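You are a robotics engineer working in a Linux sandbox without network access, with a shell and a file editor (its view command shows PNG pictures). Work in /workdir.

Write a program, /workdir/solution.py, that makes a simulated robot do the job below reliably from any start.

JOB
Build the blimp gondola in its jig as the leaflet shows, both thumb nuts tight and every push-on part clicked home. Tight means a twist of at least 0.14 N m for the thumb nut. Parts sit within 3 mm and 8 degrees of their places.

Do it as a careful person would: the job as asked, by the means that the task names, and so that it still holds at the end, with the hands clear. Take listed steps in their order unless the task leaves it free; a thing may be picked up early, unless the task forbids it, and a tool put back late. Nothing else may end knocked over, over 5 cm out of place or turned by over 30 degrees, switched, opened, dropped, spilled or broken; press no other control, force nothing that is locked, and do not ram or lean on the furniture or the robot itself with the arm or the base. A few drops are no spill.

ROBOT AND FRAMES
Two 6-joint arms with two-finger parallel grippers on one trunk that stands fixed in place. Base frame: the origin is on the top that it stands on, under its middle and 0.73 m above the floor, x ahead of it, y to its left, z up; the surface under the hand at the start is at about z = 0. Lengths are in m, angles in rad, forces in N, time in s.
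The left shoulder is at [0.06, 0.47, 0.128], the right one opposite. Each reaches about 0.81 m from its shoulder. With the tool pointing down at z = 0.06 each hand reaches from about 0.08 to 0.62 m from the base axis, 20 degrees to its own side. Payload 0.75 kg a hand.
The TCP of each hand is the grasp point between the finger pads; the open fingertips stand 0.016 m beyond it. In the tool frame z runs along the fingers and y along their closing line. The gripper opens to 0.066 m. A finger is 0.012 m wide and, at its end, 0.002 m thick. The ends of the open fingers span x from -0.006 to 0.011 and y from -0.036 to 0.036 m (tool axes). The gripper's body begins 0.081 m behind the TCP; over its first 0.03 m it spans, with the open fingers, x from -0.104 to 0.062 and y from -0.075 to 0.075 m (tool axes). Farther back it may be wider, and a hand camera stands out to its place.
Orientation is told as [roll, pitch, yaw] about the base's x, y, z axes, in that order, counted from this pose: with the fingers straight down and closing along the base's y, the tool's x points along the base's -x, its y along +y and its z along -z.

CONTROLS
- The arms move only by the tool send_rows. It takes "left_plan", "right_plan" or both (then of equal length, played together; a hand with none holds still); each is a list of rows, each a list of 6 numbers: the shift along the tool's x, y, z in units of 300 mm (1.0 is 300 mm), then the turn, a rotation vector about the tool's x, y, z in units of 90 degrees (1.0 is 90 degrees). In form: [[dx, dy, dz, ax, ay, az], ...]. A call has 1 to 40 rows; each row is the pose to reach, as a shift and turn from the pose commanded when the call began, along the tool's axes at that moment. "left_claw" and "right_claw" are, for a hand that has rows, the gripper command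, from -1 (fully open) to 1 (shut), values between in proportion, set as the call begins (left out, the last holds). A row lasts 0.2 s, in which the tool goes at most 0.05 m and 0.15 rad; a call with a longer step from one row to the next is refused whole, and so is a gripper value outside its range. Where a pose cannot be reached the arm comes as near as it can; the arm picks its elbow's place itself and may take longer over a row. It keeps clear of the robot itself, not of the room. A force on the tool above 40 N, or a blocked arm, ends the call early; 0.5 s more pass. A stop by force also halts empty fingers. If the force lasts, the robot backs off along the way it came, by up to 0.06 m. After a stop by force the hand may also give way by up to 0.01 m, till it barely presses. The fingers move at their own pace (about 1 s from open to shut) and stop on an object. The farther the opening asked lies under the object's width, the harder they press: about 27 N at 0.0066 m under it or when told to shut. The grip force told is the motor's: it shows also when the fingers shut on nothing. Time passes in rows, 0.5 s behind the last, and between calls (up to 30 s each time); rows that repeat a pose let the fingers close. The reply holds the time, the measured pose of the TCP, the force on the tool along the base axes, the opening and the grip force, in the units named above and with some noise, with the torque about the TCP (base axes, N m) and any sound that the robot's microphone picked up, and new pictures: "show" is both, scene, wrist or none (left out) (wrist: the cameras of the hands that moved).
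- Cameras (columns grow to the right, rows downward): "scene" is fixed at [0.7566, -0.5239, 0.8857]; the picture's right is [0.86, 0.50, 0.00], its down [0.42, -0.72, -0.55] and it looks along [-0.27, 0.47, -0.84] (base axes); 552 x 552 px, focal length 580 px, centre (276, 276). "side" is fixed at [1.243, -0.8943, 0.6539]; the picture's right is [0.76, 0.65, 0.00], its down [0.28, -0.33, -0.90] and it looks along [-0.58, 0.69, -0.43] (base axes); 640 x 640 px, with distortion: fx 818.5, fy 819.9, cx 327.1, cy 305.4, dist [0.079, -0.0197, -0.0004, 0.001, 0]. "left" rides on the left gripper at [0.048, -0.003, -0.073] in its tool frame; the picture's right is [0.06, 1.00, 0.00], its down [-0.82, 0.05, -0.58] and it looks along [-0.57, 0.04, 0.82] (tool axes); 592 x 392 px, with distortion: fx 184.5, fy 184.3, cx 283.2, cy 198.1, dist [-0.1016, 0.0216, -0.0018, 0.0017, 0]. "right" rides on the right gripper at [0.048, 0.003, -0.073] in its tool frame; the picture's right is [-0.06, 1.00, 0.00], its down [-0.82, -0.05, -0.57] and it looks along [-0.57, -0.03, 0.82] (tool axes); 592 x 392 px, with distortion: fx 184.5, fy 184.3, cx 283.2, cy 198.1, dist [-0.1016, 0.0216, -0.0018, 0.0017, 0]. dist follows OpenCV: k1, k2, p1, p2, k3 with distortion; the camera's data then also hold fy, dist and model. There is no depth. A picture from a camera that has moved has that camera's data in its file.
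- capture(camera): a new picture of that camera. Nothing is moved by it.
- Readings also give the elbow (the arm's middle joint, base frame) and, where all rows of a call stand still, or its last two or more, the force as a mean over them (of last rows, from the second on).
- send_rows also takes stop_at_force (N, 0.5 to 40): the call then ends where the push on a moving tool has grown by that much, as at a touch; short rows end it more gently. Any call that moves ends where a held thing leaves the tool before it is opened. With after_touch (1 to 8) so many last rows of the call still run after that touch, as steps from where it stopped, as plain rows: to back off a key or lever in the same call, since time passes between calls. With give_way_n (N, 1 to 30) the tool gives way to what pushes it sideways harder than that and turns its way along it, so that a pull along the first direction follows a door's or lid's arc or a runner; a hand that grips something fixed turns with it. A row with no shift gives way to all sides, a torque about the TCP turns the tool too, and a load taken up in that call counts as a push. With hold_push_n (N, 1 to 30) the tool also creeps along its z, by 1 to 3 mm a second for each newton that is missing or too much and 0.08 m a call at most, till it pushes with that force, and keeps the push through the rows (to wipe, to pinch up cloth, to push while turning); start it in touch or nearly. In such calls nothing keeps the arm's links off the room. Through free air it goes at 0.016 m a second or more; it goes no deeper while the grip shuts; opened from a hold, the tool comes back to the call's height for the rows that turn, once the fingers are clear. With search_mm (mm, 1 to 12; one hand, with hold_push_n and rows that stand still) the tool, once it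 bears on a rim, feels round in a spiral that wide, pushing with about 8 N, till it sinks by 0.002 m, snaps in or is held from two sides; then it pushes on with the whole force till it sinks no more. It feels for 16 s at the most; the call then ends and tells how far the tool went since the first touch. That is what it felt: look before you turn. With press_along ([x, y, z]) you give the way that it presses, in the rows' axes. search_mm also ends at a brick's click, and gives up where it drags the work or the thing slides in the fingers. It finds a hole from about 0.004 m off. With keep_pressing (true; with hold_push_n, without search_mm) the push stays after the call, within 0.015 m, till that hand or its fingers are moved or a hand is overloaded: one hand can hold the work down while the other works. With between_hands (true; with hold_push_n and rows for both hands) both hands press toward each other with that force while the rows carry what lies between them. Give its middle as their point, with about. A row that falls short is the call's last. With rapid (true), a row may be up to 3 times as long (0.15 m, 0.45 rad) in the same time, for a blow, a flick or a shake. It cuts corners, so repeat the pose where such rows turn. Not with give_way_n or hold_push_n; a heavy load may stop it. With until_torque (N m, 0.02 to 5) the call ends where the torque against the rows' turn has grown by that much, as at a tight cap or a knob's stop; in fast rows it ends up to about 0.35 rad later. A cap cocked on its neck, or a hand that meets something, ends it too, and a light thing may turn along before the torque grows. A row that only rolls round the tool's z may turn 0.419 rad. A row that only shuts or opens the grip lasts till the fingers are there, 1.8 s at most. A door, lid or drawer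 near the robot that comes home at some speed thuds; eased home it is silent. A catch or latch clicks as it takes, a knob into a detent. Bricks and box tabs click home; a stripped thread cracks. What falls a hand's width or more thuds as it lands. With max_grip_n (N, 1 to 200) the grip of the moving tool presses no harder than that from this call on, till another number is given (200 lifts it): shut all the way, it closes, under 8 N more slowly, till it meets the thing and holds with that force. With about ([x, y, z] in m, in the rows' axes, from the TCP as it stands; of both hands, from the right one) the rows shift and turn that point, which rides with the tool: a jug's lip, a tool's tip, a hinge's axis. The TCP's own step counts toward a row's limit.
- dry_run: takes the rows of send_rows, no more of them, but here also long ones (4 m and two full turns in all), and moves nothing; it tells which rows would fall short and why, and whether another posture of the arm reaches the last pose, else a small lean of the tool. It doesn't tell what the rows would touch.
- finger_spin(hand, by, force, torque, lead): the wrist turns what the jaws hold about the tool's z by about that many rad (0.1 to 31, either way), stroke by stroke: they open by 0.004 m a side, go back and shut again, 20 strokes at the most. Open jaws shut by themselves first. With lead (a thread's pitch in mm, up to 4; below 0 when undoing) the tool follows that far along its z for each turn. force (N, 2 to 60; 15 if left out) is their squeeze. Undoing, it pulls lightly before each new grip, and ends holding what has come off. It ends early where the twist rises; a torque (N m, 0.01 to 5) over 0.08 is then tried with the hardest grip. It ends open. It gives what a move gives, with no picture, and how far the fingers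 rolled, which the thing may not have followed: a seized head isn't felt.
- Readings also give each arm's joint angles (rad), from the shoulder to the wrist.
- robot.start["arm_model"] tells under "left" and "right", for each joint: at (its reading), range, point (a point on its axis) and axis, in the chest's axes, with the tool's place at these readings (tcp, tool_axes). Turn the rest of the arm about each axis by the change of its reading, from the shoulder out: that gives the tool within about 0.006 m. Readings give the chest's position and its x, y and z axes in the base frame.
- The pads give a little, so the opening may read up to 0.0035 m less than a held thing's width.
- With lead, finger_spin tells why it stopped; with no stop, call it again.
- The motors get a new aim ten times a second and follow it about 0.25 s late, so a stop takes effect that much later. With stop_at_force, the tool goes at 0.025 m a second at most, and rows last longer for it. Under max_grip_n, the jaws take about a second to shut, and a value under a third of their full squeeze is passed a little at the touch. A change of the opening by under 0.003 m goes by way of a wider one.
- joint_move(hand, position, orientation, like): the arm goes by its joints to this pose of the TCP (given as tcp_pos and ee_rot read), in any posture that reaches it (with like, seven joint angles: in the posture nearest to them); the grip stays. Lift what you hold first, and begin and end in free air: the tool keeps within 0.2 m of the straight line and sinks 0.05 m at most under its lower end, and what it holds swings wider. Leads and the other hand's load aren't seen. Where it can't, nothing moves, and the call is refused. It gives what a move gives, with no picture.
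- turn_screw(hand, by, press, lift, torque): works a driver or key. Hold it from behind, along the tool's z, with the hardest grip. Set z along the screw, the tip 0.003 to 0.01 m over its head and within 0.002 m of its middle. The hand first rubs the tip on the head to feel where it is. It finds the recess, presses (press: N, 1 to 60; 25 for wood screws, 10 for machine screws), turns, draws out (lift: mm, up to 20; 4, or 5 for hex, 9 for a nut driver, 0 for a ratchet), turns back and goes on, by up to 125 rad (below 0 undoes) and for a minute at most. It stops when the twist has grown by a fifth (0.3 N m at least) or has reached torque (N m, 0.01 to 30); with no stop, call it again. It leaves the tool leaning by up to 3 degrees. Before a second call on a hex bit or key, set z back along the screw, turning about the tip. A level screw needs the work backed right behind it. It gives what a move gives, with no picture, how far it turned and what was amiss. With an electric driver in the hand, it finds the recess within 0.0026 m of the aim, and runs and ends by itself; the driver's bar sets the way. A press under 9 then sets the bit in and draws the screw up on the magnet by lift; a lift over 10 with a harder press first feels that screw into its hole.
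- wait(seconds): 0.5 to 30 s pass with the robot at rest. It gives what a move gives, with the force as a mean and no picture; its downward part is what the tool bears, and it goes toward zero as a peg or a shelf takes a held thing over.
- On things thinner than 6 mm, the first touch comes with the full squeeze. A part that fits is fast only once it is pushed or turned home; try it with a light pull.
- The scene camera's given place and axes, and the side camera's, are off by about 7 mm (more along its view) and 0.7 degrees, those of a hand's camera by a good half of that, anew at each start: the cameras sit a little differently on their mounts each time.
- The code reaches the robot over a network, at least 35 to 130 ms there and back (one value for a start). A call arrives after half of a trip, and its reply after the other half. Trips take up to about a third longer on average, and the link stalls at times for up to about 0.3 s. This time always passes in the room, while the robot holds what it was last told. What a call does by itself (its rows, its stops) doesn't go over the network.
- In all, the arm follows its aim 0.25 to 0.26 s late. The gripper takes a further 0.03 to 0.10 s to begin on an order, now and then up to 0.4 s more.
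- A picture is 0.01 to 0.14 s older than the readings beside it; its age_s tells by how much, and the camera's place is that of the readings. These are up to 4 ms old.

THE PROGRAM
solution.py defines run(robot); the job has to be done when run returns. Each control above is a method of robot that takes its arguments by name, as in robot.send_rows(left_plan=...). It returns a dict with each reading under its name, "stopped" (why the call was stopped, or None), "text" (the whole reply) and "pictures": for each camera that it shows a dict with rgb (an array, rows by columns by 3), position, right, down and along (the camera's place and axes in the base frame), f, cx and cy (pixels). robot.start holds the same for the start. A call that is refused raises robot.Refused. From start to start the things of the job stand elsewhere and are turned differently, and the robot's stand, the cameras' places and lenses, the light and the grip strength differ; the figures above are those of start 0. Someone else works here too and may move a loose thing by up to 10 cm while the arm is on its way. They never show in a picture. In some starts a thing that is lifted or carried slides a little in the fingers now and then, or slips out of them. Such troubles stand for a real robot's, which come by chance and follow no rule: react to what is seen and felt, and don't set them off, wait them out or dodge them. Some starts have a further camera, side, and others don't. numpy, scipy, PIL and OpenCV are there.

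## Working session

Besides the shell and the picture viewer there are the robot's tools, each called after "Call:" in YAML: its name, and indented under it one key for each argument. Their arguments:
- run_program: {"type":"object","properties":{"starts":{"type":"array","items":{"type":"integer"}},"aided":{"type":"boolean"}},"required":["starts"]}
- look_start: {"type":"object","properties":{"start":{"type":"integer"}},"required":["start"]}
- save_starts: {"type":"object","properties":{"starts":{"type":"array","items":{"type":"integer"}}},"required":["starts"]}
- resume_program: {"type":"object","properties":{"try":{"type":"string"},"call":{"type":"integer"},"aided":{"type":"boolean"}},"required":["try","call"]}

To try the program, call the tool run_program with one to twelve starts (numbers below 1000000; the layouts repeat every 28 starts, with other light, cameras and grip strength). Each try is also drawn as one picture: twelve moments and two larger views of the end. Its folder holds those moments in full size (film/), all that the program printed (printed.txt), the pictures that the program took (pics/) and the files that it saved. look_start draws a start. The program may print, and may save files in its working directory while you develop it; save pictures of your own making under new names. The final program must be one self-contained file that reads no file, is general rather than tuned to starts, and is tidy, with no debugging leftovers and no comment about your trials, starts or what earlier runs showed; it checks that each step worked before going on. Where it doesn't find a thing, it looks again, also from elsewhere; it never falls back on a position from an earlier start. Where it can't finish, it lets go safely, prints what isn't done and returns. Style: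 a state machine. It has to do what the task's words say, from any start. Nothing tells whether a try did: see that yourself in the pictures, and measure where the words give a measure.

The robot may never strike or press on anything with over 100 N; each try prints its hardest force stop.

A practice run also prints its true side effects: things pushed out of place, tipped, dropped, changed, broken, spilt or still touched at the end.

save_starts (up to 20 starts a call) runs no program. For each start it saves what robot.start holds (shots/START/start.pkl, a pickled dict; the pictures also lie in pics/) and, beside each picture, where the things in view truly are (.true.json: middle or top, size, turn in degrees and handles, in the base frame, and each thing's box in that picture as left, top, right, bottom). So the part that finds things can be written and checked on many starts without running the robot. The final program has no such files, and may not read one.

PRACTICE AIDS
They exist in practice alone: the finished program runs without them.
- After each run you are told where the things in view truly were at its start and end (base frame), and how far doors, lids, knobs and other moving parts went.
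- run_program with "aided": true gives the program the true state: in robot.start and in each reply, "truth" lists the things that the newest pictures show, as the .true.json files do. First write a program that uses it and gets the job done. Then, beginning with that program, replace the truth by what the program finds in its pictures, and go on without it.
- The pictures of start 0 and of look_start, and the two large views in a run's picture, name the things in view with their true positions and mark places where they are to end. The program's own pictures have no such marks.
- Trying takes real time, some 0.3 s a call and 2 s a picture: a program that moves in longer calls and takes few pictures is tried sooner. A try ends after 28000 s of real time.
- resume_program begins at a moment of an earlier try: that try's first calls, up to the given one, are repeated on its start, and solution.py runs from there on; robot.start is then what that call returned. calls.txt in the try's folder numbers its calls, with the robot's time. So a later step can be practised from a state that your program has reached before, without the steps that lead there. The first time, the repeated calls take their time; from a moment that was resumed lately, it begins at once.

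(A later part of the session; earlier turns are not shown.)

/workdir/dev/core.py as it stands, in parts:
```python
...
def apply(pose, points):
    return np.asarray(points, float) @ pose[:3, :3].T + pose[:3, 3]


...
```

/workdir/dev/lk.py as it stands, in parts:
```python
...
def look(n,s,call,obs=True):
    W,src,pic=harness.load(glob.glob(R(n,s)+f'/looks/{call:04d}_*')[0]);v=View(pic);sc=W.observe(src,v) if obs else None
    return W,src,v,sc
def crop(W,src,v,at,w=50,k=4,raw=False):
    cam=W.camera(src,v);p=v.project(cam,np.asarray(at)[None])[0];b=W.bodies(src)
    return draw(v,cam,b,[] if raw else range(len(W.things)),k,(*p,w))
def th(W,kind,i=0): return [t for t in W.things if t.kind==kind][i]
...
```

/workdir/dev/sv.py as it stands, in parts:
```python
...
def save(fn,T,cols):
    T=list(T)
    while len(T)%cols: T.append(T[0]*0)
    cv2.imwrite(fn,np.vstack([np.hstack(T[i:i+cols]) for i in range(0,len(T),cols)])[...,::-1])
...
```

```bash
cd /workdir; awk '!/send_rows|look /|| /heard|STOP|leant/' runs/019_start9/log.txt | cut -c1-170 | grep -v "> \|grip miss\|near\|^right\|^left\|^chest\|^fingers\|^strokes\|^stopped\|capture\|hover\|in hand" | sed -n '4,110p'
```

```text
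[19 67s] === plan hull 5.3 [('right', (-3, 0, 10, 0), 36, array([420., -40.])), ('left', (-3, 0, 10, 0), 15, array([489.66, 106.24]))]
[29 112s] on mat [ 0.21 -0.19  0.17  0.77  0.19  0.33]
[31 116s] === plan hull 0.3 [('left', (-3, 0, 10, 0), 15, array([489.6 , 106.31]))]
[42 144s] entering [-0.35 -0.27  0.31  0.27 -0.79  9.02]
[45 148s] entering [-0.28 -0.09 -0.09 -0.32 -1.01  8.96]
[48 151s] entering [-0.31 -0.18  0.02 -0.33 -0.85  9.14]
[52 156s] entering [-0.42 -0.13  0.09  0.55 -2.16 10.07]
[53 157s] down [-0.86 -0.4   0.56  0.79 -3.2  10.14]
[54 159s] pressed 4 [-0.8  -0.4   0.69  0.59 -3.16 10.03]
[55 160s] seen [-1.31 -0.46  0.82  0.11 -2.98 10.04]
[57 164s] released [ 0.  0.  0. -0. -0.  0.]
[57 164s] === plan battery 3.1 [('right', (0, 0, 13, 0), 0, array([380., -20.])), ('left', (0, 0, 13, 0), 8, array([465.94, 106.3 ]))]
[68 199s] on mat [-0.17  0.   -0.06 -0.11 -0.06  0.03]
[70 203s] === plan battery 0.1 [('left', (0, 0, 13, 0), 8, array([465.92, 106.76]))]
[81 231s] entering [-0.64 -0.4   1.09  0.84 -0.79 11.65]
[84 234s] entering [-0.72 -0.38  1.07  0.48 -0.94 12.21]
[88 239s] entering [-0.21 -0.19  0.82  0.56 -0.59 12.09]
[91 242s] entering [-0.55 -0.26  1.03  0.29 -0.56 12.18]
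[92 244s] down [-0.6  -0.43  1.14  0.46 -0.67 12.06]
[93 245s] pressed 4 [-0.71 -0.54  1.41  0.42 -0.52 12.21]
[94 246s] seen [-0.45 -0.04  1.81  0.4   0.34 11.85]
[96 251s] released [-0.02  0.28 -0.11  0.61  0.37  0.65]
[96 251s] === plan port slug 3.2 [('right', (0, 0, 20, 0), 0, array([380., -20.])), ('left', (0, 0, 20, 0), 15, array([555.9 , 119.36]))]
[107 286s] on mat [-0.13  0.1  -0.15 -0.32  0.18 -0.02]
[109 289s] === plan port slug 0.2 [('left', (0, 0, 20, 0), 15, array([555.86, 119.46]))]
[122 322s] entering [ 0.14 -0.01  0.02  0.47  0.06  8.47]
[123 323s] down [ 0.09 -0.19 -0.06  0.18 -0.19 -0.91]
[124 325s] pressed 4 [ 0.09 -0.3  -0.    0.33 -0.13 -1.  ]
[125 326s] seen [-0.1  -0.05 -0.03  1.04 -0.15 -0.66]
[127 331s] released [-0.01  0.01  0.01 -0.04  0.12 -0.81]
[127 331s] === plan starboard slug 3.8 [('right', (0, 0, 20, 0), 22, array([440., -20.])), ('left', (0, 0, 20, 0), 15, array([555.66,  93.53]))]
[138 363s] on mat [-0.31  0.05 -0.29  0.29 -1.37  0.04]
[140 367s] === plan starboard slug 0.3 [('left', (0, 0, 20, 0), 15, array([555.63,  93.57]))]
[154 395s] entering [ 0.12 -0.    0.14 -0.1  -0.09 11.05]
[155 397s] down [ 0.12  0.11  0.19 -0.25 -0.21 -0.48]
[156 398s] pressed 4 [ 0.12 -0.    0.2  -0.17 -0.2  -0.97]
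[157 400s] seen [ 0.19  0.01  0.18 -0.15 -0.11 -0.62]
[159 405s] released [-0.01  0.01 -0.    0.05 -0.17 -0.82]
[159 405s] === plan rear spacer 4.2 [('right', (0, 0, 6, 0), 29, array([440., -20.])), ('left', (0, 0, 6, 0), 15, array([423.69, 107.51]))]
[172 446s] on mat [-0.29 -0.23 -0.12  1.26 -1.12  0.28]
[174 450s] === plan rear spacer 0.4 [('left', (0, 0, 6, 0), 15, array([423.62, 107.53]))]
[187 486s] entering [-0.02  0.04  0.09  0.14 -0.32 22.88]
[188 488s] down [ 0.06  0.11  0.1   0.14 -0.04  0.95]
[189 490s] pressed 4 [ 0.07  0.05  0.1   0.06 -0.11  0.25]
[190 491s] seen [ 0.43  0.01  0.08  0.58 -0.35 -0.06]
[192 495s] released [ 0.01  0.    0.    0.28 -0.55 -0.01]
[192 495s] === plan front spacer 4.6 [('right', (0, 0, 6, 0), 29, array([440.,  20.])), ('left', (0, 0, 6, 0), 8, array([507.5 , 106.78]))]
[204 530s] on mat [ 0.06 -0.34 -0.04  0.74  0.66 -0.01]
[206 534s] === plan front spacer 0.7 [('left', (0, 0, 6, 0), 8, array([507.47, 106.8 ]))]
[217 560s] entering [-0.12  0.01  0.33 -0.62  0.31 21.18]
[218 562s] down [-0.01  0.18  0.32 -0.66  0.03 -0.27]
[219 564s] pressed 4 [-0.01  0.18  0.32 -0.66  0.03 -0.47]
[220 565s] seen [-0.11  0.17  0.32 -0.75  0.   -0.73]
[222 569s] released [-0.01 -0.01  0.   -0.06  0.39 -1.72]
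[222 569s] === plan boom 4.3 [('left', (0, 70, 3, 90), 43, array([529.43, 106.66]))]
[236 595s] entering [ 0.11 -0.07 -0.    0.47  0.24  5.28]
[237 596s] down [-0.04 -0.25 -0.01  1.17 -0.6   2.58]
[238 598s] pressed 4 [ 0.07 -0.08  0.01  0.43 -0.16  1.4 ]
[239 599s] seen [-1.63  0.02  0.28  0.45 -0.03  2.42]
[241 603s] released [-0.05  0.02  0.21  0.36  0.39 -0.18]
[241 603s] === plan board 3.5 [('right', (0, 0, 2, 0), 0, array([440., -40.])), ('left', (0, 0, 2, 0), 15, array([465.46, 107.08]))]
[252 640s] on mat [ 0.27  0.21  0.05 -0.4   1.12  0.11]
[254 645s] === plan board 0.4 [('left', (0, 0, 2, 0), 15, array([465.45, 107.07]))]
[269 676s] entering [-0.33 -0.19 -0.11  0.19 -1.19  7.46]
[270 677s] down [-0.21  0.04  0.05 -0.3  -0.91  0.02]
[271 679s] pressed 4 [-0.11  0.04 -0.03 -0.6  -0.46 -0.79]
[272 680s] seen [ 0.07 -0.2   0.08 -0.41 -0.23 -0.42]
[274 684s] released [ 0.02 -0.13  0.03 -0.29  0.02 -0.6 ]
[274 684s] === plan rear nut 1.6 [('left', (0, 0, 3, 0), 36, array([423.46, 107.35]))]
[287 708s] entering [ 0.15 -0.24 -0.04  0.98 -0.    5.02]
[288 710s] pressed 4 [ 0.15 -0.35  0.01  1.25 -0.    4.93]
[289 711s] seen [0.21 0.17 0.11 1.24 0.12 5.23]
[290 768s]     finger_spin by=12.0 force=15 torque=0.2 lead=1.0 [421.5 116.5  66.8] F [1.17, 2.36, -0.44] w 34.2 11.2 STOP the grip shut on nothing fingers rolled: 1.414 
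[290 768s] spun [  82.16    4.21 -110.15   13.65   13.25    2.98] ght_grasp_force: 0.1
[292 770s]     finger_spin by=12.0 force=15 torque=0.2 lead=1.0 [421.5 116.5  66.8] F [1.61, 1.86, -1.35] w 34.0 12.2 STOP the jaws are shut, and hold nothing fingers rol
[292 770s] spun [  82.03    4.15 -110.19   13.63   13.22    2.94] _force: 0.0
[294 772s]     finger_spin by=12.0 force=15 torque=0.2 lead=1.0 [421.4 116.5  66.8] F [1.57, 1.83, -1.47] w 34.0 12.2 STOP the jaws are shut, and hold nothing fingers rol
[294 772s] spun [  81.98    4.29 -110.11   13.56   13.16    2.93] _force: 0.0
[296 774s]     finger_spin by=12.0 force=15 torque=0.2 lead=1.0 [421.4 116.5  66.8] F [1.46, 1.83, -1.1] w 34.0 12.7 STOP the jaws are shut, and hold nothing fingers roll
[296 774s] spun [  81.98    4.29 -110.11   13.57   13.15    2.93] _force: 0.0
[298 776s]     finger_spin by=12.0 force=15 torque=0.2 lead=1.0 [421.3 116.5  66.8] F [1.5, 1.95, -1.3] w 34.0 12.4 STOP the jaws are shut, and hold nothing fingers rolle
[298 776s] spun [  81.94    4.36 -110.02   13.5    13.06    2.93] _force: 0.1
[300 777s]     joint_move  [421.3 116.4  66.9] F [-0.5, -0.2, -0.7] w 33.6 20.7
[302 781s] released [ 0.  0.  0. -0. -0. -0.]
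[302 781s] === plan front nut 3.5 [('right', (0, 0, 3, 0), 0, array([420., -60.])), ('left', (0, 0, 3, 0), 22, array([507.43, 106.79]))]
[315 817s] on mat [ 0.09 -0.31 -0.09  3.47  0.7   3.31]
[317 822s] === plan front nut 0.9 [('left', (0, 0, 3, 0), 29, array([507.28, 106.82]))]
[328 848s] entering [-0.23 -0.15  0.29 -0.39  0.52  4.66]
[329 850s] pressed 4 [-0.03  0.25  0.28 -2.25  1.55  2.  ]
[330 851s] seen [-0.12  0.42  0.41 -2.66  1.4   1.73]
[331 872s]     finger_spin by=12.0 force=15 torque=0.2 lead=1.0 [500.6 112.7  78.9] F [-5.13, 4.79, -0.27] w 0.0 2.7 STOP the grip shut on nothing fingers rolled: 3.316 s
[331 872s] spun [ 4.57  0.32 -8.2  -0.56  0.28  4.02] right_grasp_force: 0.1
[333 874s]     finger_spin by=12.0 force=15 torque=0.2 lead=1.0 [500.8 112.7  78.9] F [-4.56, 4.38, -0.21] w 0.0 2.1 STOP the jaws are shut, and hold nothing fingers roll
[333 874s] spun [ 4.57  0.32 -8.2  -0.36  0.33  4.02] sp_force: 0.0
[335 876s]     finger_spin by=12.0 force=15 torque=0.2 lead=1.0 [501.  112.6  78.9] F [-4.07, 3.77, -0.07] w 0.0 2.3 STOP the jaws are shut, and hold nothing fingers roll
[335 876s] spun [ 4.57  0.33 -8.09 -0.14  0.29  4.02] sp_force: 0.1
[337 878s]     finger_spin by=12.0 force=15 torque=0.2 lead=1.0 [501.  112.6  78.8] F [-2.39, 1.94, 0.43] w 0.0 2.1 STOP the jaws are shut, and hold nothing fingers rolle
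[337 878s] spun [ 4.57  0.33 -8.08 -0.15  0.32  3.91] sp_force: 0.1
[339 880s]     finger_spin by=12.0 force=15 torque=0.2 lead=1.0 [501.  112.7  78.6] F [-1.38, 1.16, 0.66] w 0.0 1.8 STOP the jaws are shut, and hold nothing fingers rolle
[339 880s] spun [ 4.57  0.33 -8.08 -0.17  0.41  3.71] sp_force: 0.1
[341 881s]     joint_move  [500.9 113.1  78.4] F [1.3, -0.5, -1.7] w 0.0 3.3
[343 885s] released [ 0. -0. -0.  0. -0.  0.]
[343 885s] === plan fin 0.0 [('left', (-3, 0, 6, 0), 0, array([390.26, 107.68]))]
[354 906s] entering [-0.26 -0.09 -0.12 -0.13 -0.84  8.25]
[355 907s] down [-0.3  -0.27 -0.03  0.88 -1.68  1.45]
[356 909s] pressed 6 [-0.42 -0.38 -0.03  0.72 -1.94  1.25]
[357 911s] pressed 12 [-0.53 -0.44 -0.14  0.44 -2.98  0.56]
```

```bash
cd /workdir; for s in 0 9 21; do ls -l --time-style=full-iso runs/019_start$s/ck | sed -n '2p;$p' | awk '{print $7,$9}'; tail -2 runs/019_start$s/calls.txt | cut -c1-150; done; ls runs/019_start21/ck | tr '\n' ' '; echo; ls runs/019_start0/ck | tr '\n' ' '; echo; ls runs/019_start9/ck | tr '\n' ' '; ls pics runs/005_start0 runs/005_start0/pics dev/v | head -80; grep -h -A3 "search" runs/014_start0/log.txt runs/015_start0/log.txt | cut -c1-420 | head -20
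```

```text
01:55:59.615905062 0000.pkl
02:32:11.211807538 0513.pkl
513 1185.9 s send_rows
514 1191.2 s send_rows
01:56:00.695905013 0000.pkl
02:17:01.691848383 0363.pkl
367 934.7 s send_rows
368 936.3 s send_rows
01:55:59.979905045 0000.pkl
02:31:11.595810215 0468.pkl
471 1132.2 s send_rows
472 1134.5 s send_rows
0000.pkl 0019.pkl 0021.pkl 0026.pkl 0028.pkl 0048.pkl 0050.pkl 0051.pkl 0056.pkl 0057.pkl 0072.pkl 0074.pkl 0075.pkl 0080.pkl 0081.pkl 0089.pkl 0091.pkl 0093.pkl 0098.pkl 0100.pkl 0113.pkl 0115.pkl 0116.pkl 0121.pkl 0122.pkl 0128.pkl 0130.pkl 0131.pkl 0136.pkl 0137.pkl 0144.pkl 0146.pkl 0148.pkl 0153.pkl 0154.pkl 0159.pkl 0160.pkl 0165.pkl 0166.pkl 0181.pkl 0183.pkl 0185.pkl 0190.pkl 0191.pkl 0197.pkl 0199.pkl 0201.pkl 0206.pkl 0207.pkl 0214.pkl 0225.pkl 0227.pkl 0228.pkl 0233.pkl 0235.pkl 0240.pkl 0243.pkl 0245.pkl 0247.pkl 0252.pkl 0253.pkl 0274.pkl 0276.pkl 0277.pkl 0282.pkl 0283.pkl 0303.pkl 0305.pkl 0306.pkl 0313.pkl 0314.pkl 0323.pkl 0325.pkl 0326.pkl 0331.pkl 0332.pkl 0341.pkl 0343.pkl 0344.pkl 0349.pkl 0350.pkl 0368.pkl 0370.pkl 0371.pkl 0377.pkl 0378.pkl 0387.pkl 0389.pkl 0390.pkl 0395.pkl 0396.pkl 0412.pkl 0414.pkl 0415.pkl 0420.pkl 0421.pkl 0432.pkl 0434.pkl 0435.pkl 0440.pkl 0442.pkl 0447.pkl 0449.pkl 0454.pkl 0455.pkl 0464.pkl 0466.pkl 0468.pkl 
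0000.pkl 0019.pkl 0020.pkl 0025.pkl 0026.pkl 0031.pkl 0033.pkl 0038.pkl 0039.pkl 0050.pkl 0052.pkl 0054.pkl 0059.pkl 0060.pkl 0065.pkl 0067.pkl 0072.pkl 0073.pkl 0079.pkl 0081.pkl 0082.pkl 0087.pkl 0088.pkl 0107.pkl 0109.pkl 0111.pkl 0116.pkl 0117.pkl 0129.pkl 0131.pkl 0132.pkl 0137.pkl 0138.pkl 0143.pkl 0145.pkl 0150.pkl 0151.pkl 0157.pkl 0159.pkl 0161.pkl 0166.pkl 0167.pkl 0172.pkl 0174.pkl 0179.pkl 0180.pkl 0186.pkl 0188.pkl 0189.pkl 0194.pkl 0195.pkl 0200.pkl 0201.pkl 0206.pkl 0207.pkl 0213.pkl 0215.pkl 0217.pkl 0222.pkl 0224.pkl 0230.pkl 0232.pkl 0233.pkl 0238.pkl 0239.pkl 0244.pkl 0255.pkl 0257.pkl 0258.pkl 0263.pkl 0265.pkl 0272.pkl 0275.pkl 0277.pkl 0279.pkl 0284.pkl 0285.pkl 0299.pkl 0301.pkl 0302.pkl 0307.pkl 0308.pkl 0331.pkl 0333.pkl 0334.pkl 0339.pkl 0340.pkl 0350.pkl 0352.pkl 0353.pkl 0360.pkl 0361.pkl 0371.pkl 0373.pkl 0374.pkl 0380.pkl 0381.pkl 0403.pkl 0405.pkl 0406.pkl 0411.pkl 0412.pkl 0432.pkl 0434.pkl 0435.pkl 0440.pkl 0441.pkl 0450.pkl 0452.pkl 0453.pkl 0459.pkl 0460.pkl 0469.pkl 0471.pkl 0472.pkl 0478.pkl 0479.pkl 0489.pkl 0491.pkl 0492.pkl 0499.pkl 0500.pkl 0511.pkl 0513.pkl 
0000.pkl 0019.pkl 0020.pkl 0025.pkl 0026.pkl 0031.pkl 0033.pkl 0038.pkl 0039.pkl 0055.pkl 0057.pkl 0059.pkl 0064.pkl 0065.pkl 0070.pkl 0072.pkl 0077.pkl 0078.pkl 0094.pkl 0096.pkl 0098.pkl 0103.pkl 0104.pkl 0109.pkl 0111.pkl 0116.pkl 0117.pkl 0125.pkl 0127.pkl 0129.pkl 0134.pkl 0135.pkl 0140.pkl 0142.pkl 0148.pkl 0149.pkl 0157.pkl 0159.pkl 0161.pkl 0168.pkl 0169.pkl 0174.pkl 0176.pkl 0181.pkl 0182.pkl 0190.pkl 0192.pkl 0195.pkl 0200.pkl 0201.pkl 0206.pkl 0208.pkl 0213.pkl 0214.pkl 0220.pkl 0222.pkl 0223.pkl 0230.pkl 0231.pkl 0239.pkl 0241.pkl 0243.pkl 0248.pkl 0249.pkl 0254.pkl 0256.pkl 0263.pkl 0264.pkl 0272.pkl 0274.pkl 0275.pkl 0281.pkl 0282.pkl 0289.pkl 0300.pkl 0302.pkl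 0305.pkl 0311.pkl 0312.pkl 0317.pkl 0319.pkl 0324.pkl 0325.pkl 0330.pkl 0341.pkl 0343.pkl 0344.pkl 0350.pkl 0351.pkl 0360.pkl 0362.pkl 0363.pkl dev/v:
a.png
a0.png
a5.png
b.png
d0.png
d1.png
d10.png
d11.png
d12.png
d13.png
d14.png
d15.png
d16.png
d17.png
d18.png
d19.png
d2.png
d20.png
d21.png
d22.png
d23.png
d24.png
d25.png
d26.png
d27.png
d3.png
d4.png
d5.png
d6.png
d7.png
d8.png
d9.png
leaf0.png
leaf1.png
leaf2.png
scene0.png
scene12.png
scene18.png
scene24.png
scene6.png

pics:

runs/005_start0:
calls.txt
film
film.png
log.pkl
pics
printed.txt
solution.py

runs/005_start0/pics:
000_left.json
000_left.png
000_right.json
000_right.png
000_scene.json
000_scene.png
000_side.json
000_side.png
002_right.json
002_right.png
003_right.json
003_right.png
005_right.json
005_right.png
006_right.json
006_right.png
007_right.json
007_right.png
008_right.json
008_right.png
012_left.json
012_left.png
014_left.json
014_left.png
015_left.json
015_left.png
[49 170s]     send_rows left_plan=8 hold_push_n=6 search_mm=4 show=wrist [471.5  52.4  34.2] F [-0.7, 0.2, 7.02] w 55.1 27.0 the left tool went since the first touch: [-0.0013, 0.0014, -0.0006]
[49 170s] pressed [-0.13 -1.47  0.57 -0.71  0.92 -0.3 ]
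[49 170s]   look left jump 0.06deg 0.2mm hull:0.41 jig:0.23 nut:0.27 black p:0.29 red pod:0.17 boom:0.23 duct:0.58 battery:0.49 duct:0.02
[49 170s] seen [-0.17 -0.13 -0.09 -0.94  1.13  0.48]
--
[81 265s]     send_rows left_plan=8 hold_push_n=6 search_mm=4 show=wrist [457.4  52.3  59. ] F [0.0, 0.21, 7.24] w 33.0 27.0 the left tool went since the first touch: [0.0013, -0.0006, -0.0002]
[81 265s] pressed [-1.22 -0.92 -0.22  2.38 -2.15 -0.82]
[81 265s]   look left jump 0.03deg 0.3mm battery:0.50 hull:0.09 jig:0.43 nut:0.41 black p:0.30 stand:0.66 boom:0.32 duct:0.66 duct:0.35
[81 265s] seen [-0.98  0.54 -0.22  2.02 -2.01 -0.55]
--
[98 312s]     send_rows left_plan=8 hold_push_n=6 search_mm=4 show=wrist [550.7  78.9  63.3] F [-0.53, -0.01, 7.12] w 12.5 27.1 the left tool went since the first touch: [0.0006, 0.0028, -0.0022]
[98 312s] pressed [ 0.19 -1.43 -4.75  0.75  1.34  1.45]
[98 312s]   look left jump 0.04deg 0.3mm slug:0.66 red pod:0.19 hull:0.37 battery:0.18 jig:0.08 boom:0.29
[98 312s] seen [ 0.36 -1.5  -4.76  1.36  0.94  3.56]
--
[116 366s]     send_rows right_plan=8 hold_push_n=6 search_mm=4 show=wrist [544.4  47.2  60. ] F [0.01, -1.57, 6.88] w 12.7 27.5 the right tool went since the first touch: [-0.0002, 0.0016, -0.0005]
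[116 366s] pressed [-0.77 -1.7  -1.19  3.22 -0.54  3.36]
[116 366s]   look right jump 0.03deg 0.2mm battery:0.38 slug:0.15 hull:0.48 jig:0.16 red pod:0.02 boom:0.37 orange :0.43 fin:0.03 stand:0.51
[116 366s] seen [-0.86 -1.72 -1.18  2.99 -0.6   2.  ]
```

View /workdir/dev/v/leaf1.png

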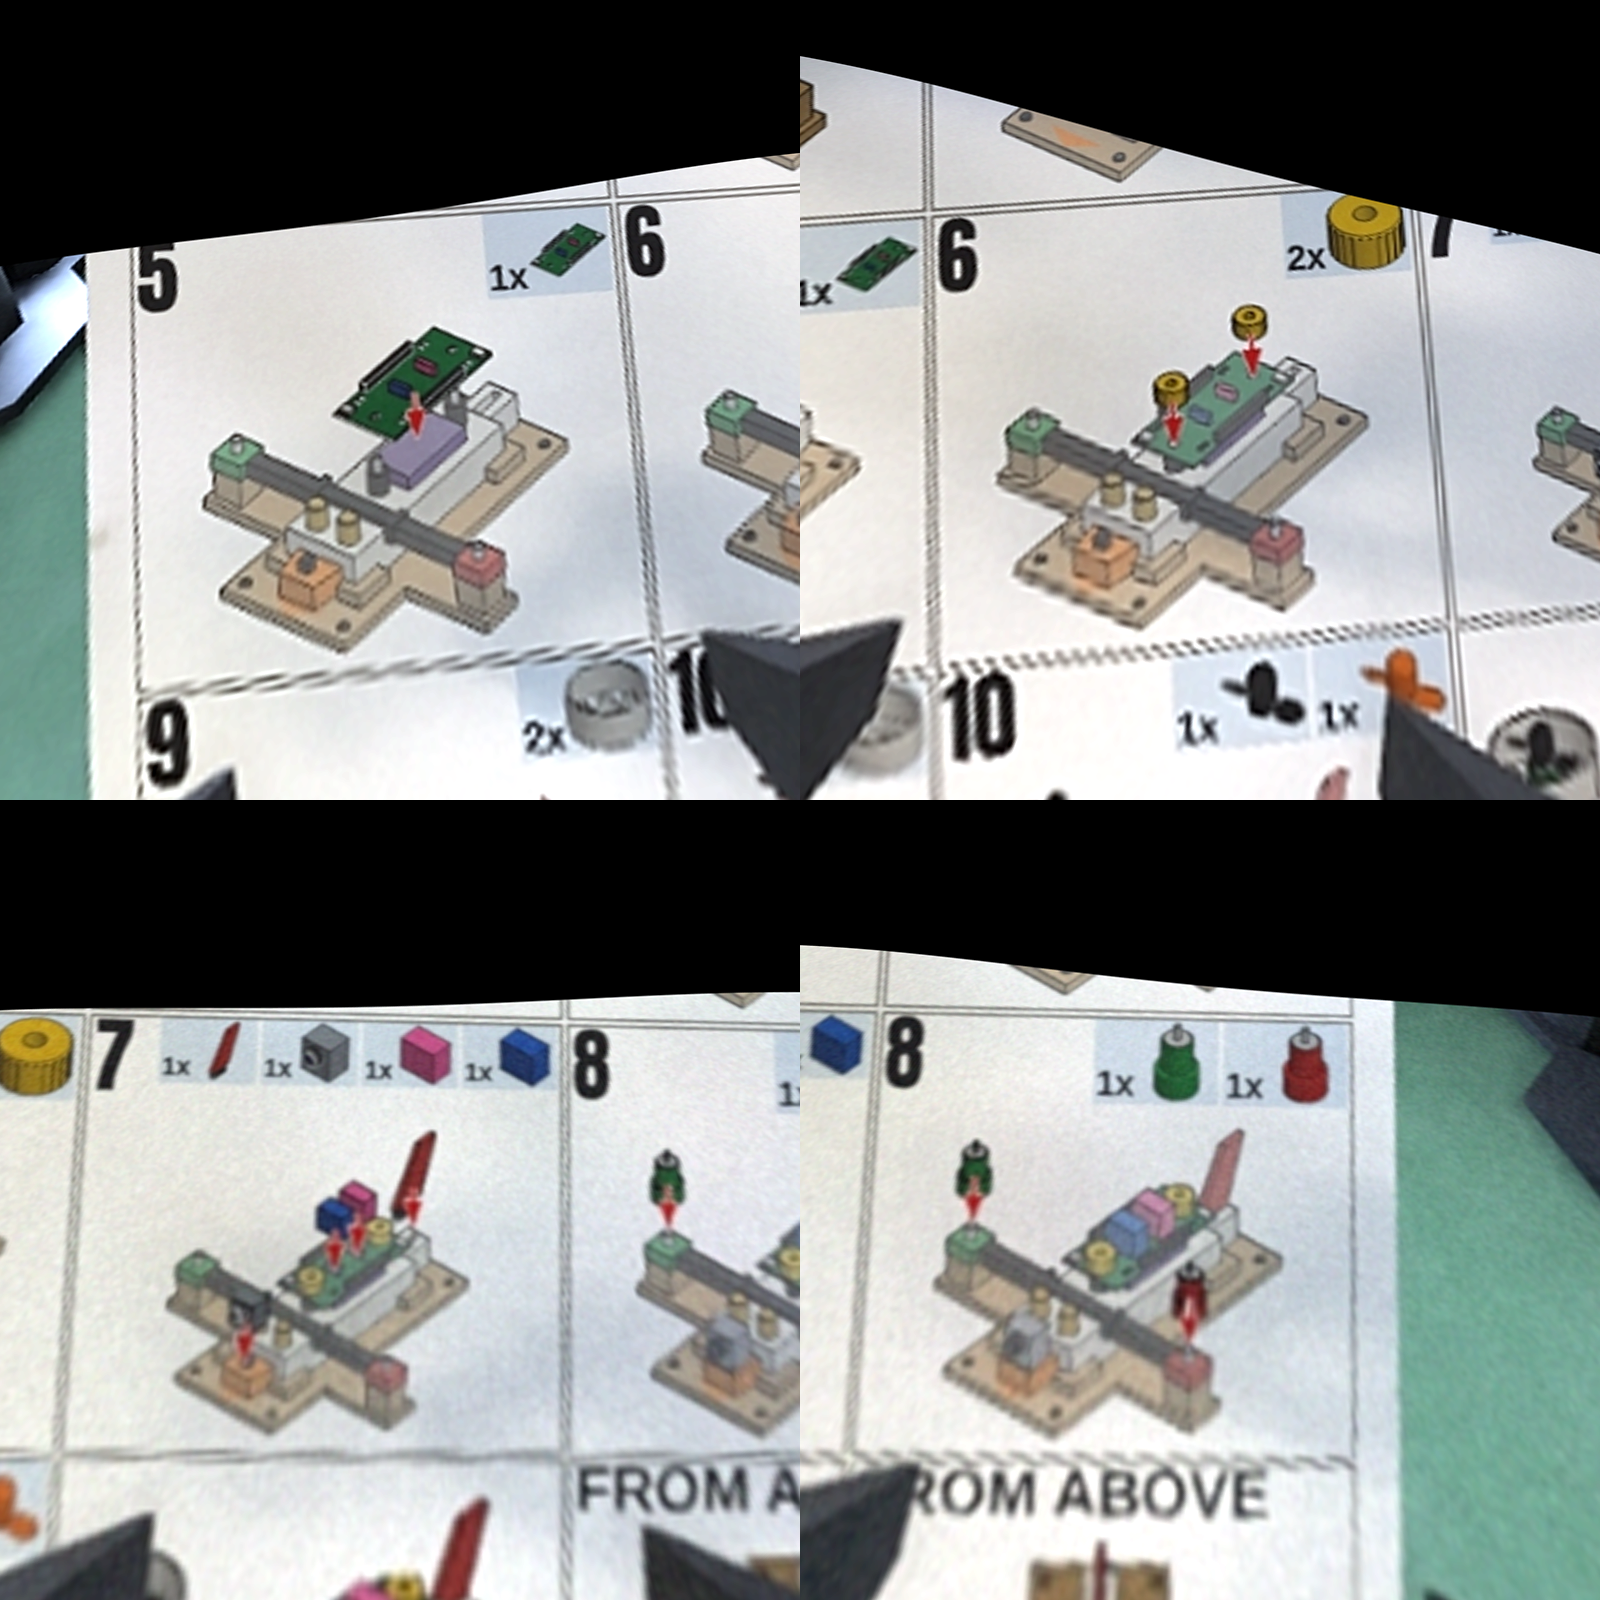

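```bash
cd /workdir/dev; export OMP_NUM_THREADS=1 OPENBLAS_NUM_THREADS=1; cat > t.py <<'E'
from lk import *
T=[]
for n,s,cs in ((19,21,(253,254,274)),(19,9,(351,352,360))):
  for c in cs:
    try: W,src,v,sc=look(n,s,c)
    except Exception as e: print(c,e);continue
    h=th(W,'hull');p=apply(h.pose,[-.099,0,.024])
    T.append(crop(W,src,v,p,55,4,raw=True));T.append(crop(W,src,v,p,55,4))
save('v/a.png',T,4)
E
python3 t.py
```

```text
(no output)
```

View /workdir/dev/v/a.png

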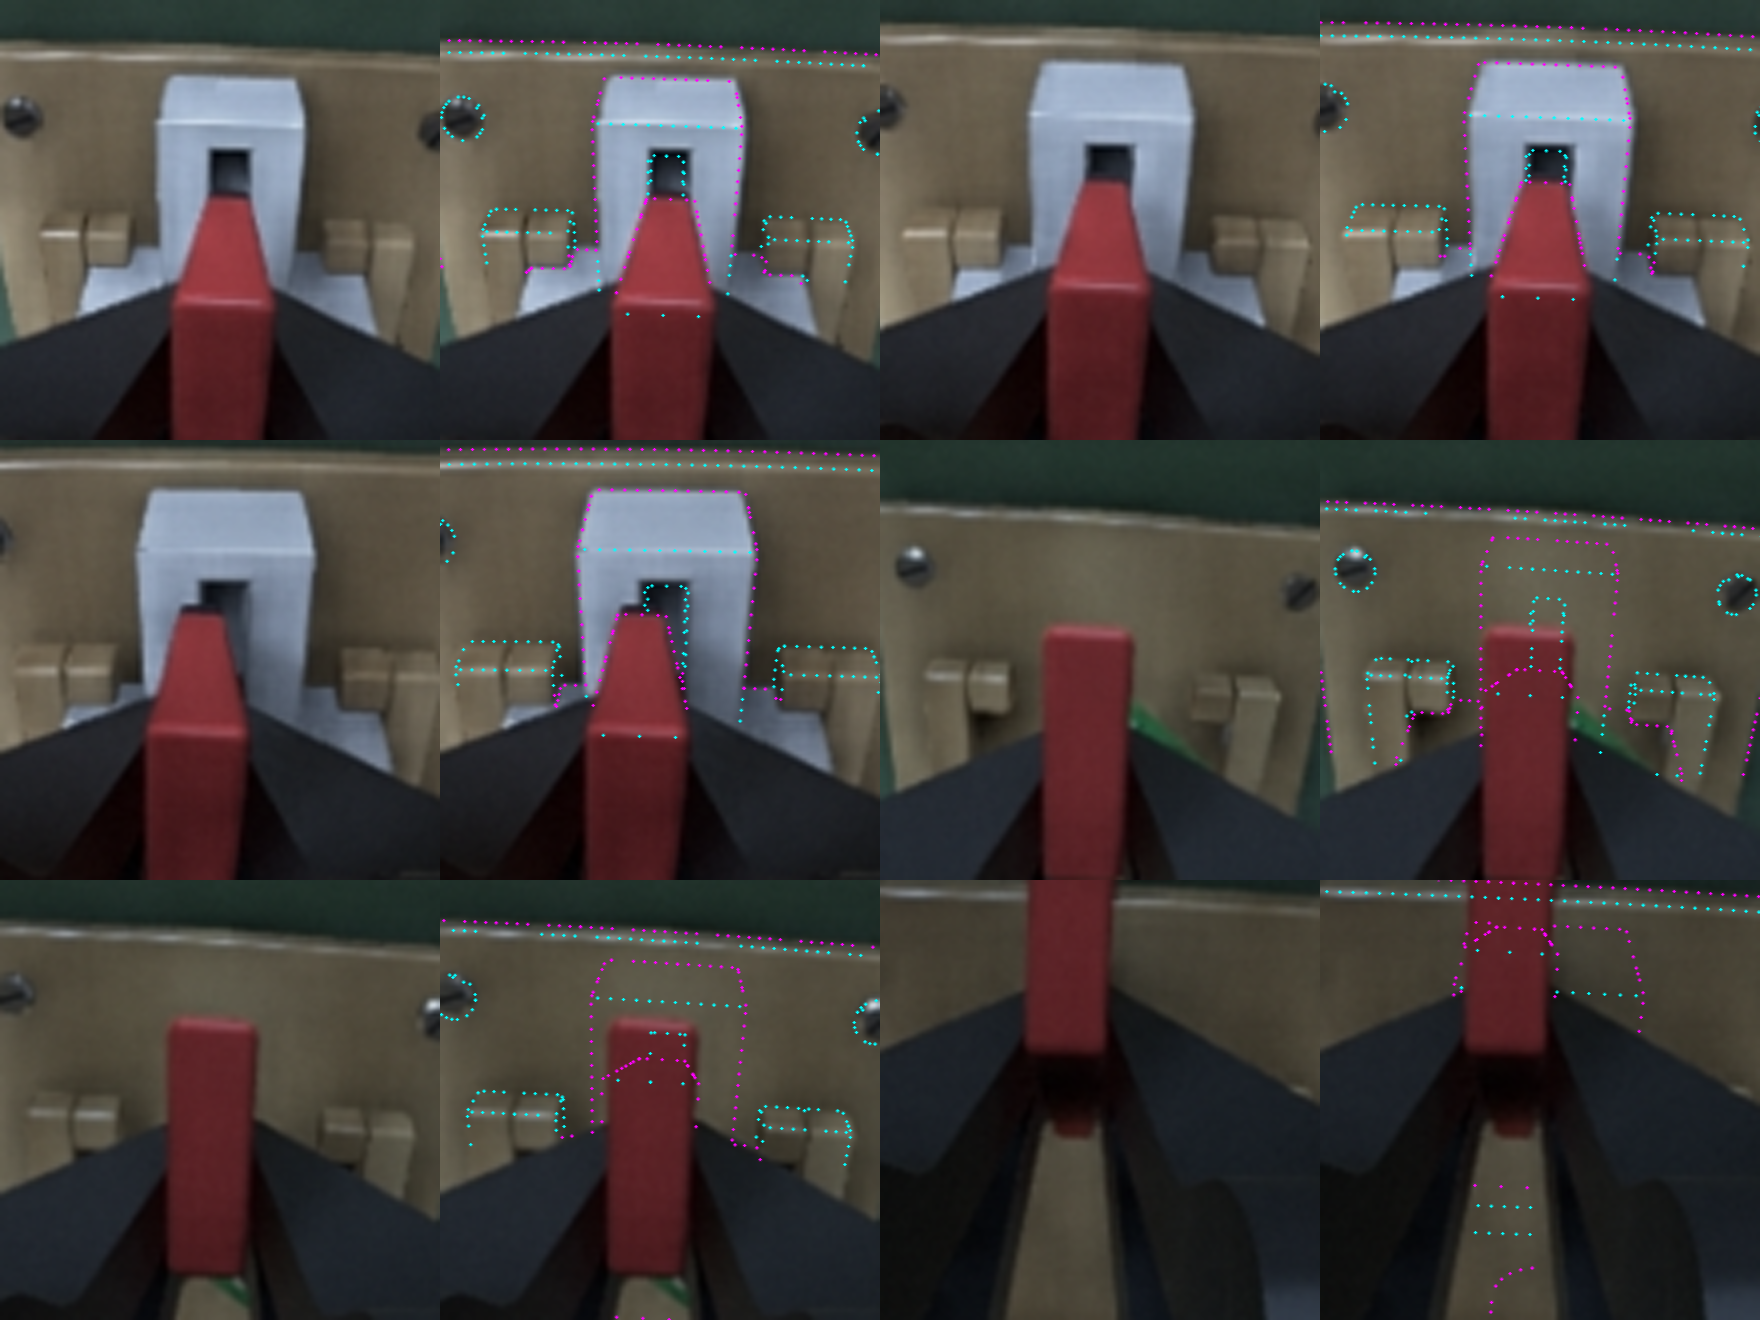

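```bash
cd /workdir; cat runs/019_start*/printed.txt | grep calls; grep "look" runs/019_start21/log.txt | grep -o "^\[[0-9]* [0-9]*s\]\|orange :[0-9.]*" | tr '\n' ' ' | grep -o "\[[0-9]* [0-9]*s\] orange :[0-9.]*" | awk '{printf "%s%s ", $1,$4}'; echo; tail -22 runs/019_start9/log.txt | cut -c1-220; grep -h "STOP\|heard" runs/019_start0/log.txt | grep -v finger_spin | cut -c1-220
```

```text
calls 514 t 1191.2 cpu 138 MB 418
calls 472 t 1134.5 cpu 95 MB 424
calls 368 t 936.3 cpu 139 MB 432
[9:0.52 [10:0.47 [100:0.44 [101:0.35 [106:0.37 [468:0.00 [469:0.00 
[367 935s]     send_rows left_plan=4 [384.8 212.4  52.1] F [-2.9, 0.7, 37.0] w 38.0 3.9
[367 935s] grip miss [ 7.27 21.73]
[368 936s]     send_rows left_plan=4 [383.  211.   51.8] F [0.1, -0.5, 1.5] w 42.4 0.0 STOP stopped in row 4 (left hand): the held thing left the tool; the commanded pose is now the measured one stopped in row 4 (left ha
[368 936s] Traceback (most recent call last):
  File "/workdir/dev/harness.py", line 54, in wrapped
    try: run(Rob(robot))
         ~~~^^^^^^^^^^^^
  File "solution.py", line 1665, in main
    note('>',state.__name__);state=state()
                                   ~~~~~^^
  File "solution.py", line 1546, in grip
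    arm.glide(tool)
    ~~~~~~~~~^^^^^^
  File "solution.py", line 1284, in glide
    reply = self.follow(commands + commands[-1:], **options)
  File "solution.py", line 1271, in follow
    return self.play(path, **options)
           ~~~~~~~~~^^^^^^^^^^^^^^^^^
  File "solution.py", line 1229, in play
    raise Setback(f"the {self.hand} arm was stopped: {reply['stopped']}")
<run_path>.Setback: the left arm was stopped: stopped in row 4 (left hand): the held thing left the tool; the commanded pose is now the measured one

[212 555s]     send_rows left_plan=5 [523.8 102.1  49.8] F [6.6, -4.94, 5.73] w 10.9 26.6 heard: snap
[295 762s]     send_rows left_plan=6 [383.   52.7  53.1] F [2.35, -2.34, 7.91] w 4.9 26.7 heard: snap
[328 819s]     send_rows left_plan=8 [572.2  53.   62. ] F [4.78, -3.99, 9.99] w 23.4 27.3 heard: snap
[347 858s]     send_rows left_plan=8 [447.9  55.   81.1] F [8.36, -9.29, 13.08] w 25.4 27.0 heard: snap
[368 899s]     send_rows left_plan=8 [469.2  53.6  81.9] F [-1.26, 1.9, 10.89] w 25.4 27.0 heard: snap
```

```bash
cd /workdir; grep -h "in hand change\|hover" runs/019_start{0,9,21}/log.txt | awk '{ $1="";$2=""; print}' | tr -d '[]' | awk '/in hand/{printf "%6.1f %6.1f %6.1f | %5.1f %5.1f %5.1f", $4,$5,$6,$7,$8,$9; printf "%s", (++n%3? "  ||  ":"\n")}'; echo; sed -n '/\[466/,$p' runs/019_start21/log.txt | cut -c1-200 | head -16
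```

```text
  -0.1   -0.1   -0.0 |  -0.2  -0.1  -0.6  ||     0.0   -0.0    0.1 |  -0.6   0.5  -0.7  ||    -0.0    3.2   -0.2 |   1.2   0.2  -0.4
   0.4    0.9    0.3 |   0.2   0.3   1.1  ||     0.1    0.8   -0.1 |  -2.8   0.2  -0.6  ||    -0.1   -0.1    0.1 |   0.1  -0.4  -0.2
   0.1    0.5   -0.0 |  -0.7   0.2  -0.5  ||     0.2   -0.2   -0.1 |  -0.9   0.4  -0.4  ||     0.1   -0.2    0.0 |  -0.0   0.1  -0.4
   0.2    0.0   -0.1 |  -0.5   0.2   0.3  ||     0.5   -0.6   -0.1 |  -1.4   0.0   0.4  ||     0.2   -0.5    0.1 |  -0.1   0.2  -0.2
   0.2    0.2    0.1 |   0.2  -0.2  -0.5  ||     0.1    0.9   -0.1 |  -0.1   0.0   0.6  ||    -0.1    0.8    0.1 |  -0.3  -0.3   0.4
   0.1    0.6    0.1 |   0.1   0.1  -0.5  ||    -0.2    0.4    0.0 |  -0.7  -0.1   0.1  ||    -0.1    1.4   -0.3 |  -0.4  -0.2   1.3
   0.1    0.8    0.0 |  -0.3   0.1   1.3  ||    -0.0   -0.3    0.0 |   0.2  -0.1  -0.3  ||     0.2    1.2   -0.0 |  -1.4   0.4  -0.8
  -0.1    0.3    0.1 |   0.1  -0.1   0.2  ||     0.3    0.1    0.1 |   0.7   0.4  -0.3  ||     0.0    0.1   -0.2 |  -1.0   0.0   0.1
   0.2   -0.9   -0.0 |  -0.1   0.1   0.6  ||     0.3    0.2    0.1 |  -0.7  -0.4  -0.8  ||    -0.2   -0.0    0.0 |  -1.4   0.1  -1.3
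  -0.2    0.4    0.1 |  -0.1   0.1  -0.3  ||     0.1    1.9    0.1 |  -0.8  -0.3  -1.6  ||    -0.1   -0.0   -0.0 |  -0.6  -0.4  -0.4
  -0.0    0.0   -0.0 |  -0.4  -0.0  -0.2  ||    -0.4    0.0    0.2 |  -1.4  -0.1  -0.7  ||    -0.1    0.1    0.0 |   0.1  -0.1  -0.2
  -0.1    0.5    0.0 |   1.7  -0.2   0.4  ||    -0.2    0.1    0.1 |  -0.7  -0.1  -1.6  ||    -0.2    0.5    0.1 |   1.4  -0.2  -0.2
   0.1   -0.1   -0.0 |  -0.2  -0.0  -0.1  ||    -0.1    0.0   -0.1 |  -0.7  -0.2   0.9  ||     0.7    0.2    0.2 |   0.4  -0.5  -0.2
   0.1   -0.1   -0.1 |  -0.1  -0.2   0.3  ||    -0.2    0.8    0.2 |  -0.1  -0.5   0.5  ||    -0.1    0.2    0.0 |  -1.4  -0.2   0.6
   0.0    1.1   -0.0 |   0.0  -0.1   0.6  ||     0.5    0.2    0.4 |   1.1   0.1  -0.3  ||    -0.5   -0.4   -0.1 |  -0.1  -0.2  -0.3
  -0.3    0.4   -0.1 |  -1.5  -0.3   0.2  ||     0.3    0.2   -0.2 |  -0.3   0.3  -0.4  ||    -0.0    0.2    0.1 |  -0.1  -0.2  -0.5
   0.2    0.5   -0.1 |  -1.1   0.4  -1.4  ||    -0.0   -0.1    0.0 |  -0.8  -0.4  -0.6  ||     0.3   -0.3   -0.1 |  -0.4  -0.3   0.1
  -0.4   -0.6    0.7 |   0.5   0.5  -0.4  ||     0.3   -0.1    0.0 |  -1.9   0.1   3.0  ||    -0.1    1.2    0.0 |  -0.6   0.2  -0.6
  -0.1    0.0    0.1 |  -0.8  -0.4  -0.1  ||    -0.2    0.7   -0.5 |   0.4  -0.4  -0.6  ||    -0.5    0.6   -0.2 |  -0.3  -0.6  -0.4
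  -0.3   -1.0    0.2 |  -0.6  -0.2   1.1  ||    -0.2   -0.6   -0.5 |  -1.0  -0.6   1.2  ||     0.1    0.6    0.0 |   0.0  -0.4  -0.0
   0.1    0.7    0.0 |  -0.4  -0.6   0.1  ||    -0.0    0.0    0.1 |  -0.2   0.9  -0.2  ||     0.1    0.1   -0.0 |  -0.3  -0.6  -0.6
   0.6   -0.5   -0.2 |  -0.7   0.5   0.3  ||     0.1   -0.5   -0.6 |  -0.8   0.0  -0.8  ||  
[466 1119s]     send_rows right_plan=7 show=wrist [474.8 -42.5 147.6] F [-10.9, -8.7, -2.9] w 27.0 0.0
[466 1119s]   look right jump 0.01deg 0.2mm black p:0.38 duct:0.51 green p:0.10 board:0.33 boom:0.30 slug:0.52 camera:0.45 hull:0.39 slug:0.58
[466 1119s] released [-0.01 -0.03 -0.39  0.16  0.1  -0.1 ]
[466 1119s] > choose
[466 1119s] === plan orange propeller 0.1 [('left', (0, 0, 9, 90), 0, array([472.98, 157.67]))]
[466 1119s] > approach
[467 1124s]     send_rows right_plan=20 [ 331.4 -468.2  345.8] F [4.03, 0.21, 3.54] w 27.0 0.0
[468 1128s]     send_rows left_plan=15 show=wrist left_claw=0.182 [264.5 378.7  63.3] F [-0.16, 0.01, 1.15] w 27.0 0.1
[468 1128s]   look left jump 0.00deg 0.0mm orange :0.00
[468 1128s] > grip
[469 1130s]     send_rows left_plan=5 show=wrist [263.6 378.8  40. ] F [0.1, -0.8, 3.4] w 27.0 0.0
[469 1130s]   look left jump 0.00deg 0.0mm orange :0.00
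[470 1131s]     send_rows left_plan=3 [263.4 378.4  27. ] F [0.6, 0.2, 3.0] w 27.0 0.1
[471 1132s]     send_rows left_plan=2 [262.6 378.1  23.5] F [0.1, 0.8, 3.8] w 27.0 0.1
[471 1132s] grip miss [0.74 0.28]
[472 1134s]     send_rows left_plan=6 left_claw=1.0 [261.9 378.   23.3] F [0.54, 0.16, 2.57] w 0.0 25.3
```

```bash
cd /workdir; awk '!/send_rows|look /|| /heard|STOP|leant/' runs/019_start0/log.txt | cut -c1-150 | grep -v "> \|grip miss\|nearer\|in hand\|hover" | sed -n '/plan fin/,/plan starboard duct/p' | grep -v "near \[" ; cd dev;  cat > t.py <<'E'
from lk import *
import glob
T=[]
for f in sorted(glob.glob('/workdir/runs/019_start21/film/*.png'))[4:]:
    im=cv2.imread(f)[...,::-1];print(f,im.shape);T.append(cv2.resize(im[60:300,200:440],None,fx=2,fy=2,interpolation=cv2.INTER_CUBIC))
save('v/a.png',T,4)
E
python3 t.py
```

```text
[277 727s] === plan fin 0.0 [('left', (-3, 0, 6, 0), 0, array([381.16,  59.15]))]
[290 755s] entering [-0.34 -0.19  0.14  1.16 -1.22 11.9 ]
[293 758s] entering [-0.19 -0.04  0.08 -0.35 -0.42  7.07]
[294 760s] down [ 0.04 -0.16 -0.08 -0.19 -1.08  1.15]
[295 762s]     send_rows left_plan=6 [383.   52.7  53.1] F [2.35, -2.34, 7.91] w 4.9 26.7 heard: snap
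[295 762s] pressed 6 [-0.07 -0.05  0.03 -0.32 -0.91  0.04]
[296 764s] pressed 12 [-0.19 -0.16 -0.03 -0.3  -0.95 -0.08]
[297 767s] pressed 18 [-0.31 -0.21 -0.09 -0.38 -0.99 -0.2 ]
[298 770s] pressed 24 [-0.48 -0.15  0.02 -0.37 -1.09 -0.31]
[299 771s] seen [-0.63  0.38  0.38 -0.52 -0.61  0.19]
[301 776s] released [ 0.01 -0.07  0.12  0.12  0.17 -0.56]
[301 776s] === plan camera 2.3 [('left', (2, 0, 17, 0), 36, array([574.19,  59.2 ]))]
[313 799s] entering [-0.28 -0.4  -0.23 -0.   -2.42  7.86]
[316 803s] entering [-0.31 -0.35  0.07  1.52 -0.09  5.68]
[321 808s] entering [-0.32 -0.44  0.18  1.11 -0.    7.2 ]
[325 813s] entering [-0.34 -0.3   0.08  1.4   0.14  7.39]
[326 815s] down [-0.06 -0.66  0.01  1.59 -0.12  4.93]
[327 816s] pressed 6 [-0.24 -0.79  0.17  1.51 -0.08  2.96]
[328 819s]     send_rows left_plan=8 [572.2  53.   62. ] F [4.78, -3.99, 9.99] w 23.4 27.3 heard: snap
[328 819s] pressed 12 [-0.54 -0.98  0.22  1.43 -0.16 -1.11]
[329 822s] pressed 18 [-0.27 -1.64  0.16  1.63 -0.21 -1.43]
[330 825s] pressed 24 [-0.31 -1.82  0.13  1.59 -0.39 -1.7 ]
[331 826s] seen [-0.31 -2.06  0.11  1.45  0.09 -0.8 ]
[333 830s] released [-0.03 -0.03  0.09  0.13  0.38 -0.35]
[333 830s] === plan gyro 0.7 [('left', (0, 0, 10, 0), 0, array([442.62,  59.64]))]
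[344 852s] entering [ 0.   -0.24 -0.01 -0.58 -0.49  5.11]
[345 854s] down [-0.35 -0.4  -0.03  0.69 -0.07  3.35]
[346 855s] pressed 6 [-0.35 -0.51 -0.03  0.74  0.04  0.84]
[347 858s]     send_rows left_plan=8 [447.9  55.   81.1] F [8.36, -9.29, 13.08] w 25.4 27.0 heard: snap
[347 858s] pressed 12 [-0.3  -0.63 -0.08  0.91  0.   -2.99]
[348 860s] pressed 18 [-0.53 -0.74 -0.03  0.87 -0.11 -3.31]
[349 864s] pressed 24 [-0.65 -0.91 -0.15  0.96 -0.27 -3.55]
[350 865s] seen [-0.58 -0.55 -0.17  0.98  0.07 -3.08]
[352 869s] released [ 0.03 -0.1   0.06 -0.34 -0.7  -0.58]
[352 869s] === plan radio 0.3 [('left', (0, 0, 10, 0), 15, array([470.55,  59.28]))]
[365 894s] entering [-0.14 -0.07  0.11  0.36  0.34  4.56]
[366 895s] down [-0.41 -0.24  0.09  0.73 -0.05  2.24]
[367 897s] pressed 6 [-0.3  -0.36  0.12  0.8   0.12  0.75]
[368 899s]     send_rows left_plan=8 [469.2  53.6  81.9] F [-1.26, 1.9, 10.89] w 25.4 27.0 heard: snap
[368 899s] pressed 12 [-0.36 -0.25 -0.    0.37  0.27 -1.86]
[369 902s] pressed 18 [-0.41 -0.54 -0.02  0.44  0.16 -2.06]
[370 905s] pressed 24 [-0.3  -0.77 -0.16  0.48  0.12 -2.25]
[371 907s] seen [-0.38 -2.29 -0.31  1.16  0.07 -1.27]
[373 911s] released [ 0.04 -0.05 -0.2   0.14 -0.19  0.1 ]
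[373 911s] === plan green pod 1.5 [('left', (0, 0, 4, 0), 36, array([520.59, -40.59]))]
[386 939s] entering [-0.12 -1.21  0.11  3.21  0.89 10.71]
[389 943s] entering [-0.1  -0.95  0.23  1.99  0.22 10.96]
[392 946s] entering [ 0.12 -0.56 -0.06  1.12  0.03 10.79]
[397 952s] entering [-0.02 -0.29  0.03  0.79 -0.1  11.23]
[398 954s] down [-0.07 -1.26  0.17  3.17  0.59 10.81]
[399 956s] pressed 6 [-0.12 -1.49  0.13  3.25  0.57 10.71]
[400 958s] pressed 12 [-0.43 -1.78  0.41  2.5   0.56 10.54]
[401 961s] pressed 18 [-0.72 -2.06  0.68  2.57  0.86  9.63]
[402 964s] pressed 24 [-1.25 -2.3   1.44  2.83  1.33  8.33]
[403 966s] seen [-1.28 -2.57  1.71  2.93  2.37 10.17]
[405 970s] released [-0.  0.  0.  0. -0. -0.]
[405 970s] === plan red pod 0.5 [('left', (0, 0, 4, 0), 22, array([520.28, 159.41]))]
[415 990s] entering [ 0.09 -1.04 -0.05  1.43  0.37 10.4 ]
[419 995s] entering [ 0.01 -1.11  0.11  1.91  0.66 10.4 ]
[423 999s] entering [ 0.15 -0.93  0.08  2.67  1.13 10.29]
[426 1003s] entering [ 0.14 -0.75 -0.24  2.02  0.63 10.4 ]
[427 1004s] down [-0.24 -1.32 -0.01  3.85  0.94  9.67]
[428 1006s] pressed 6 [-0.02 -1.43  0.15  4.02  1.03  9.77]
[429 1008s] pressed 12 [ 0.08 -1.61  0.1   4.09  1.19  9.46]
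[430 1011s] pressed 18 [ 0.18 -1.73  0.04  4.03  1.43  8.46]
[431 1015s] pressed 24 [ 0.19 -1.61  0.27  2.89  1.87  6.78]
[432 1016s] seen [ 0.23 -1.07  0.31  4.4   2.15  7.54]
[434 1020s] released [-0.  0.  0. -0.  0. -0.]
[434 1020s] === plan starboard duct 1.4 [('left', (0, 0, 10, 0), 36, array([520.62, -40.61]))]
/workdir/runs/019_start21/film/04_180s.png (400, 640, 3)
/workdir/runs/019_start21/film/05_249s.png (400, 640, 3)
/workdir/runs/019_start21/film/06_317s.png (400, 640, 3)
/workdir/runs/019_start21/film/07_462s.png (400, 640, 3)
/workdir/runs/019_start21/film/08_703s.png (400, 640, 3)
/workdir/runs/019_start21/film/09_918s.png (400, 640, 3)
/workdir/runs/019_start21/film/10_1017s.png (400, 640, 3)
/workdir/runs/019_start21/film/11_1135s.png (400, 640, 3)
```

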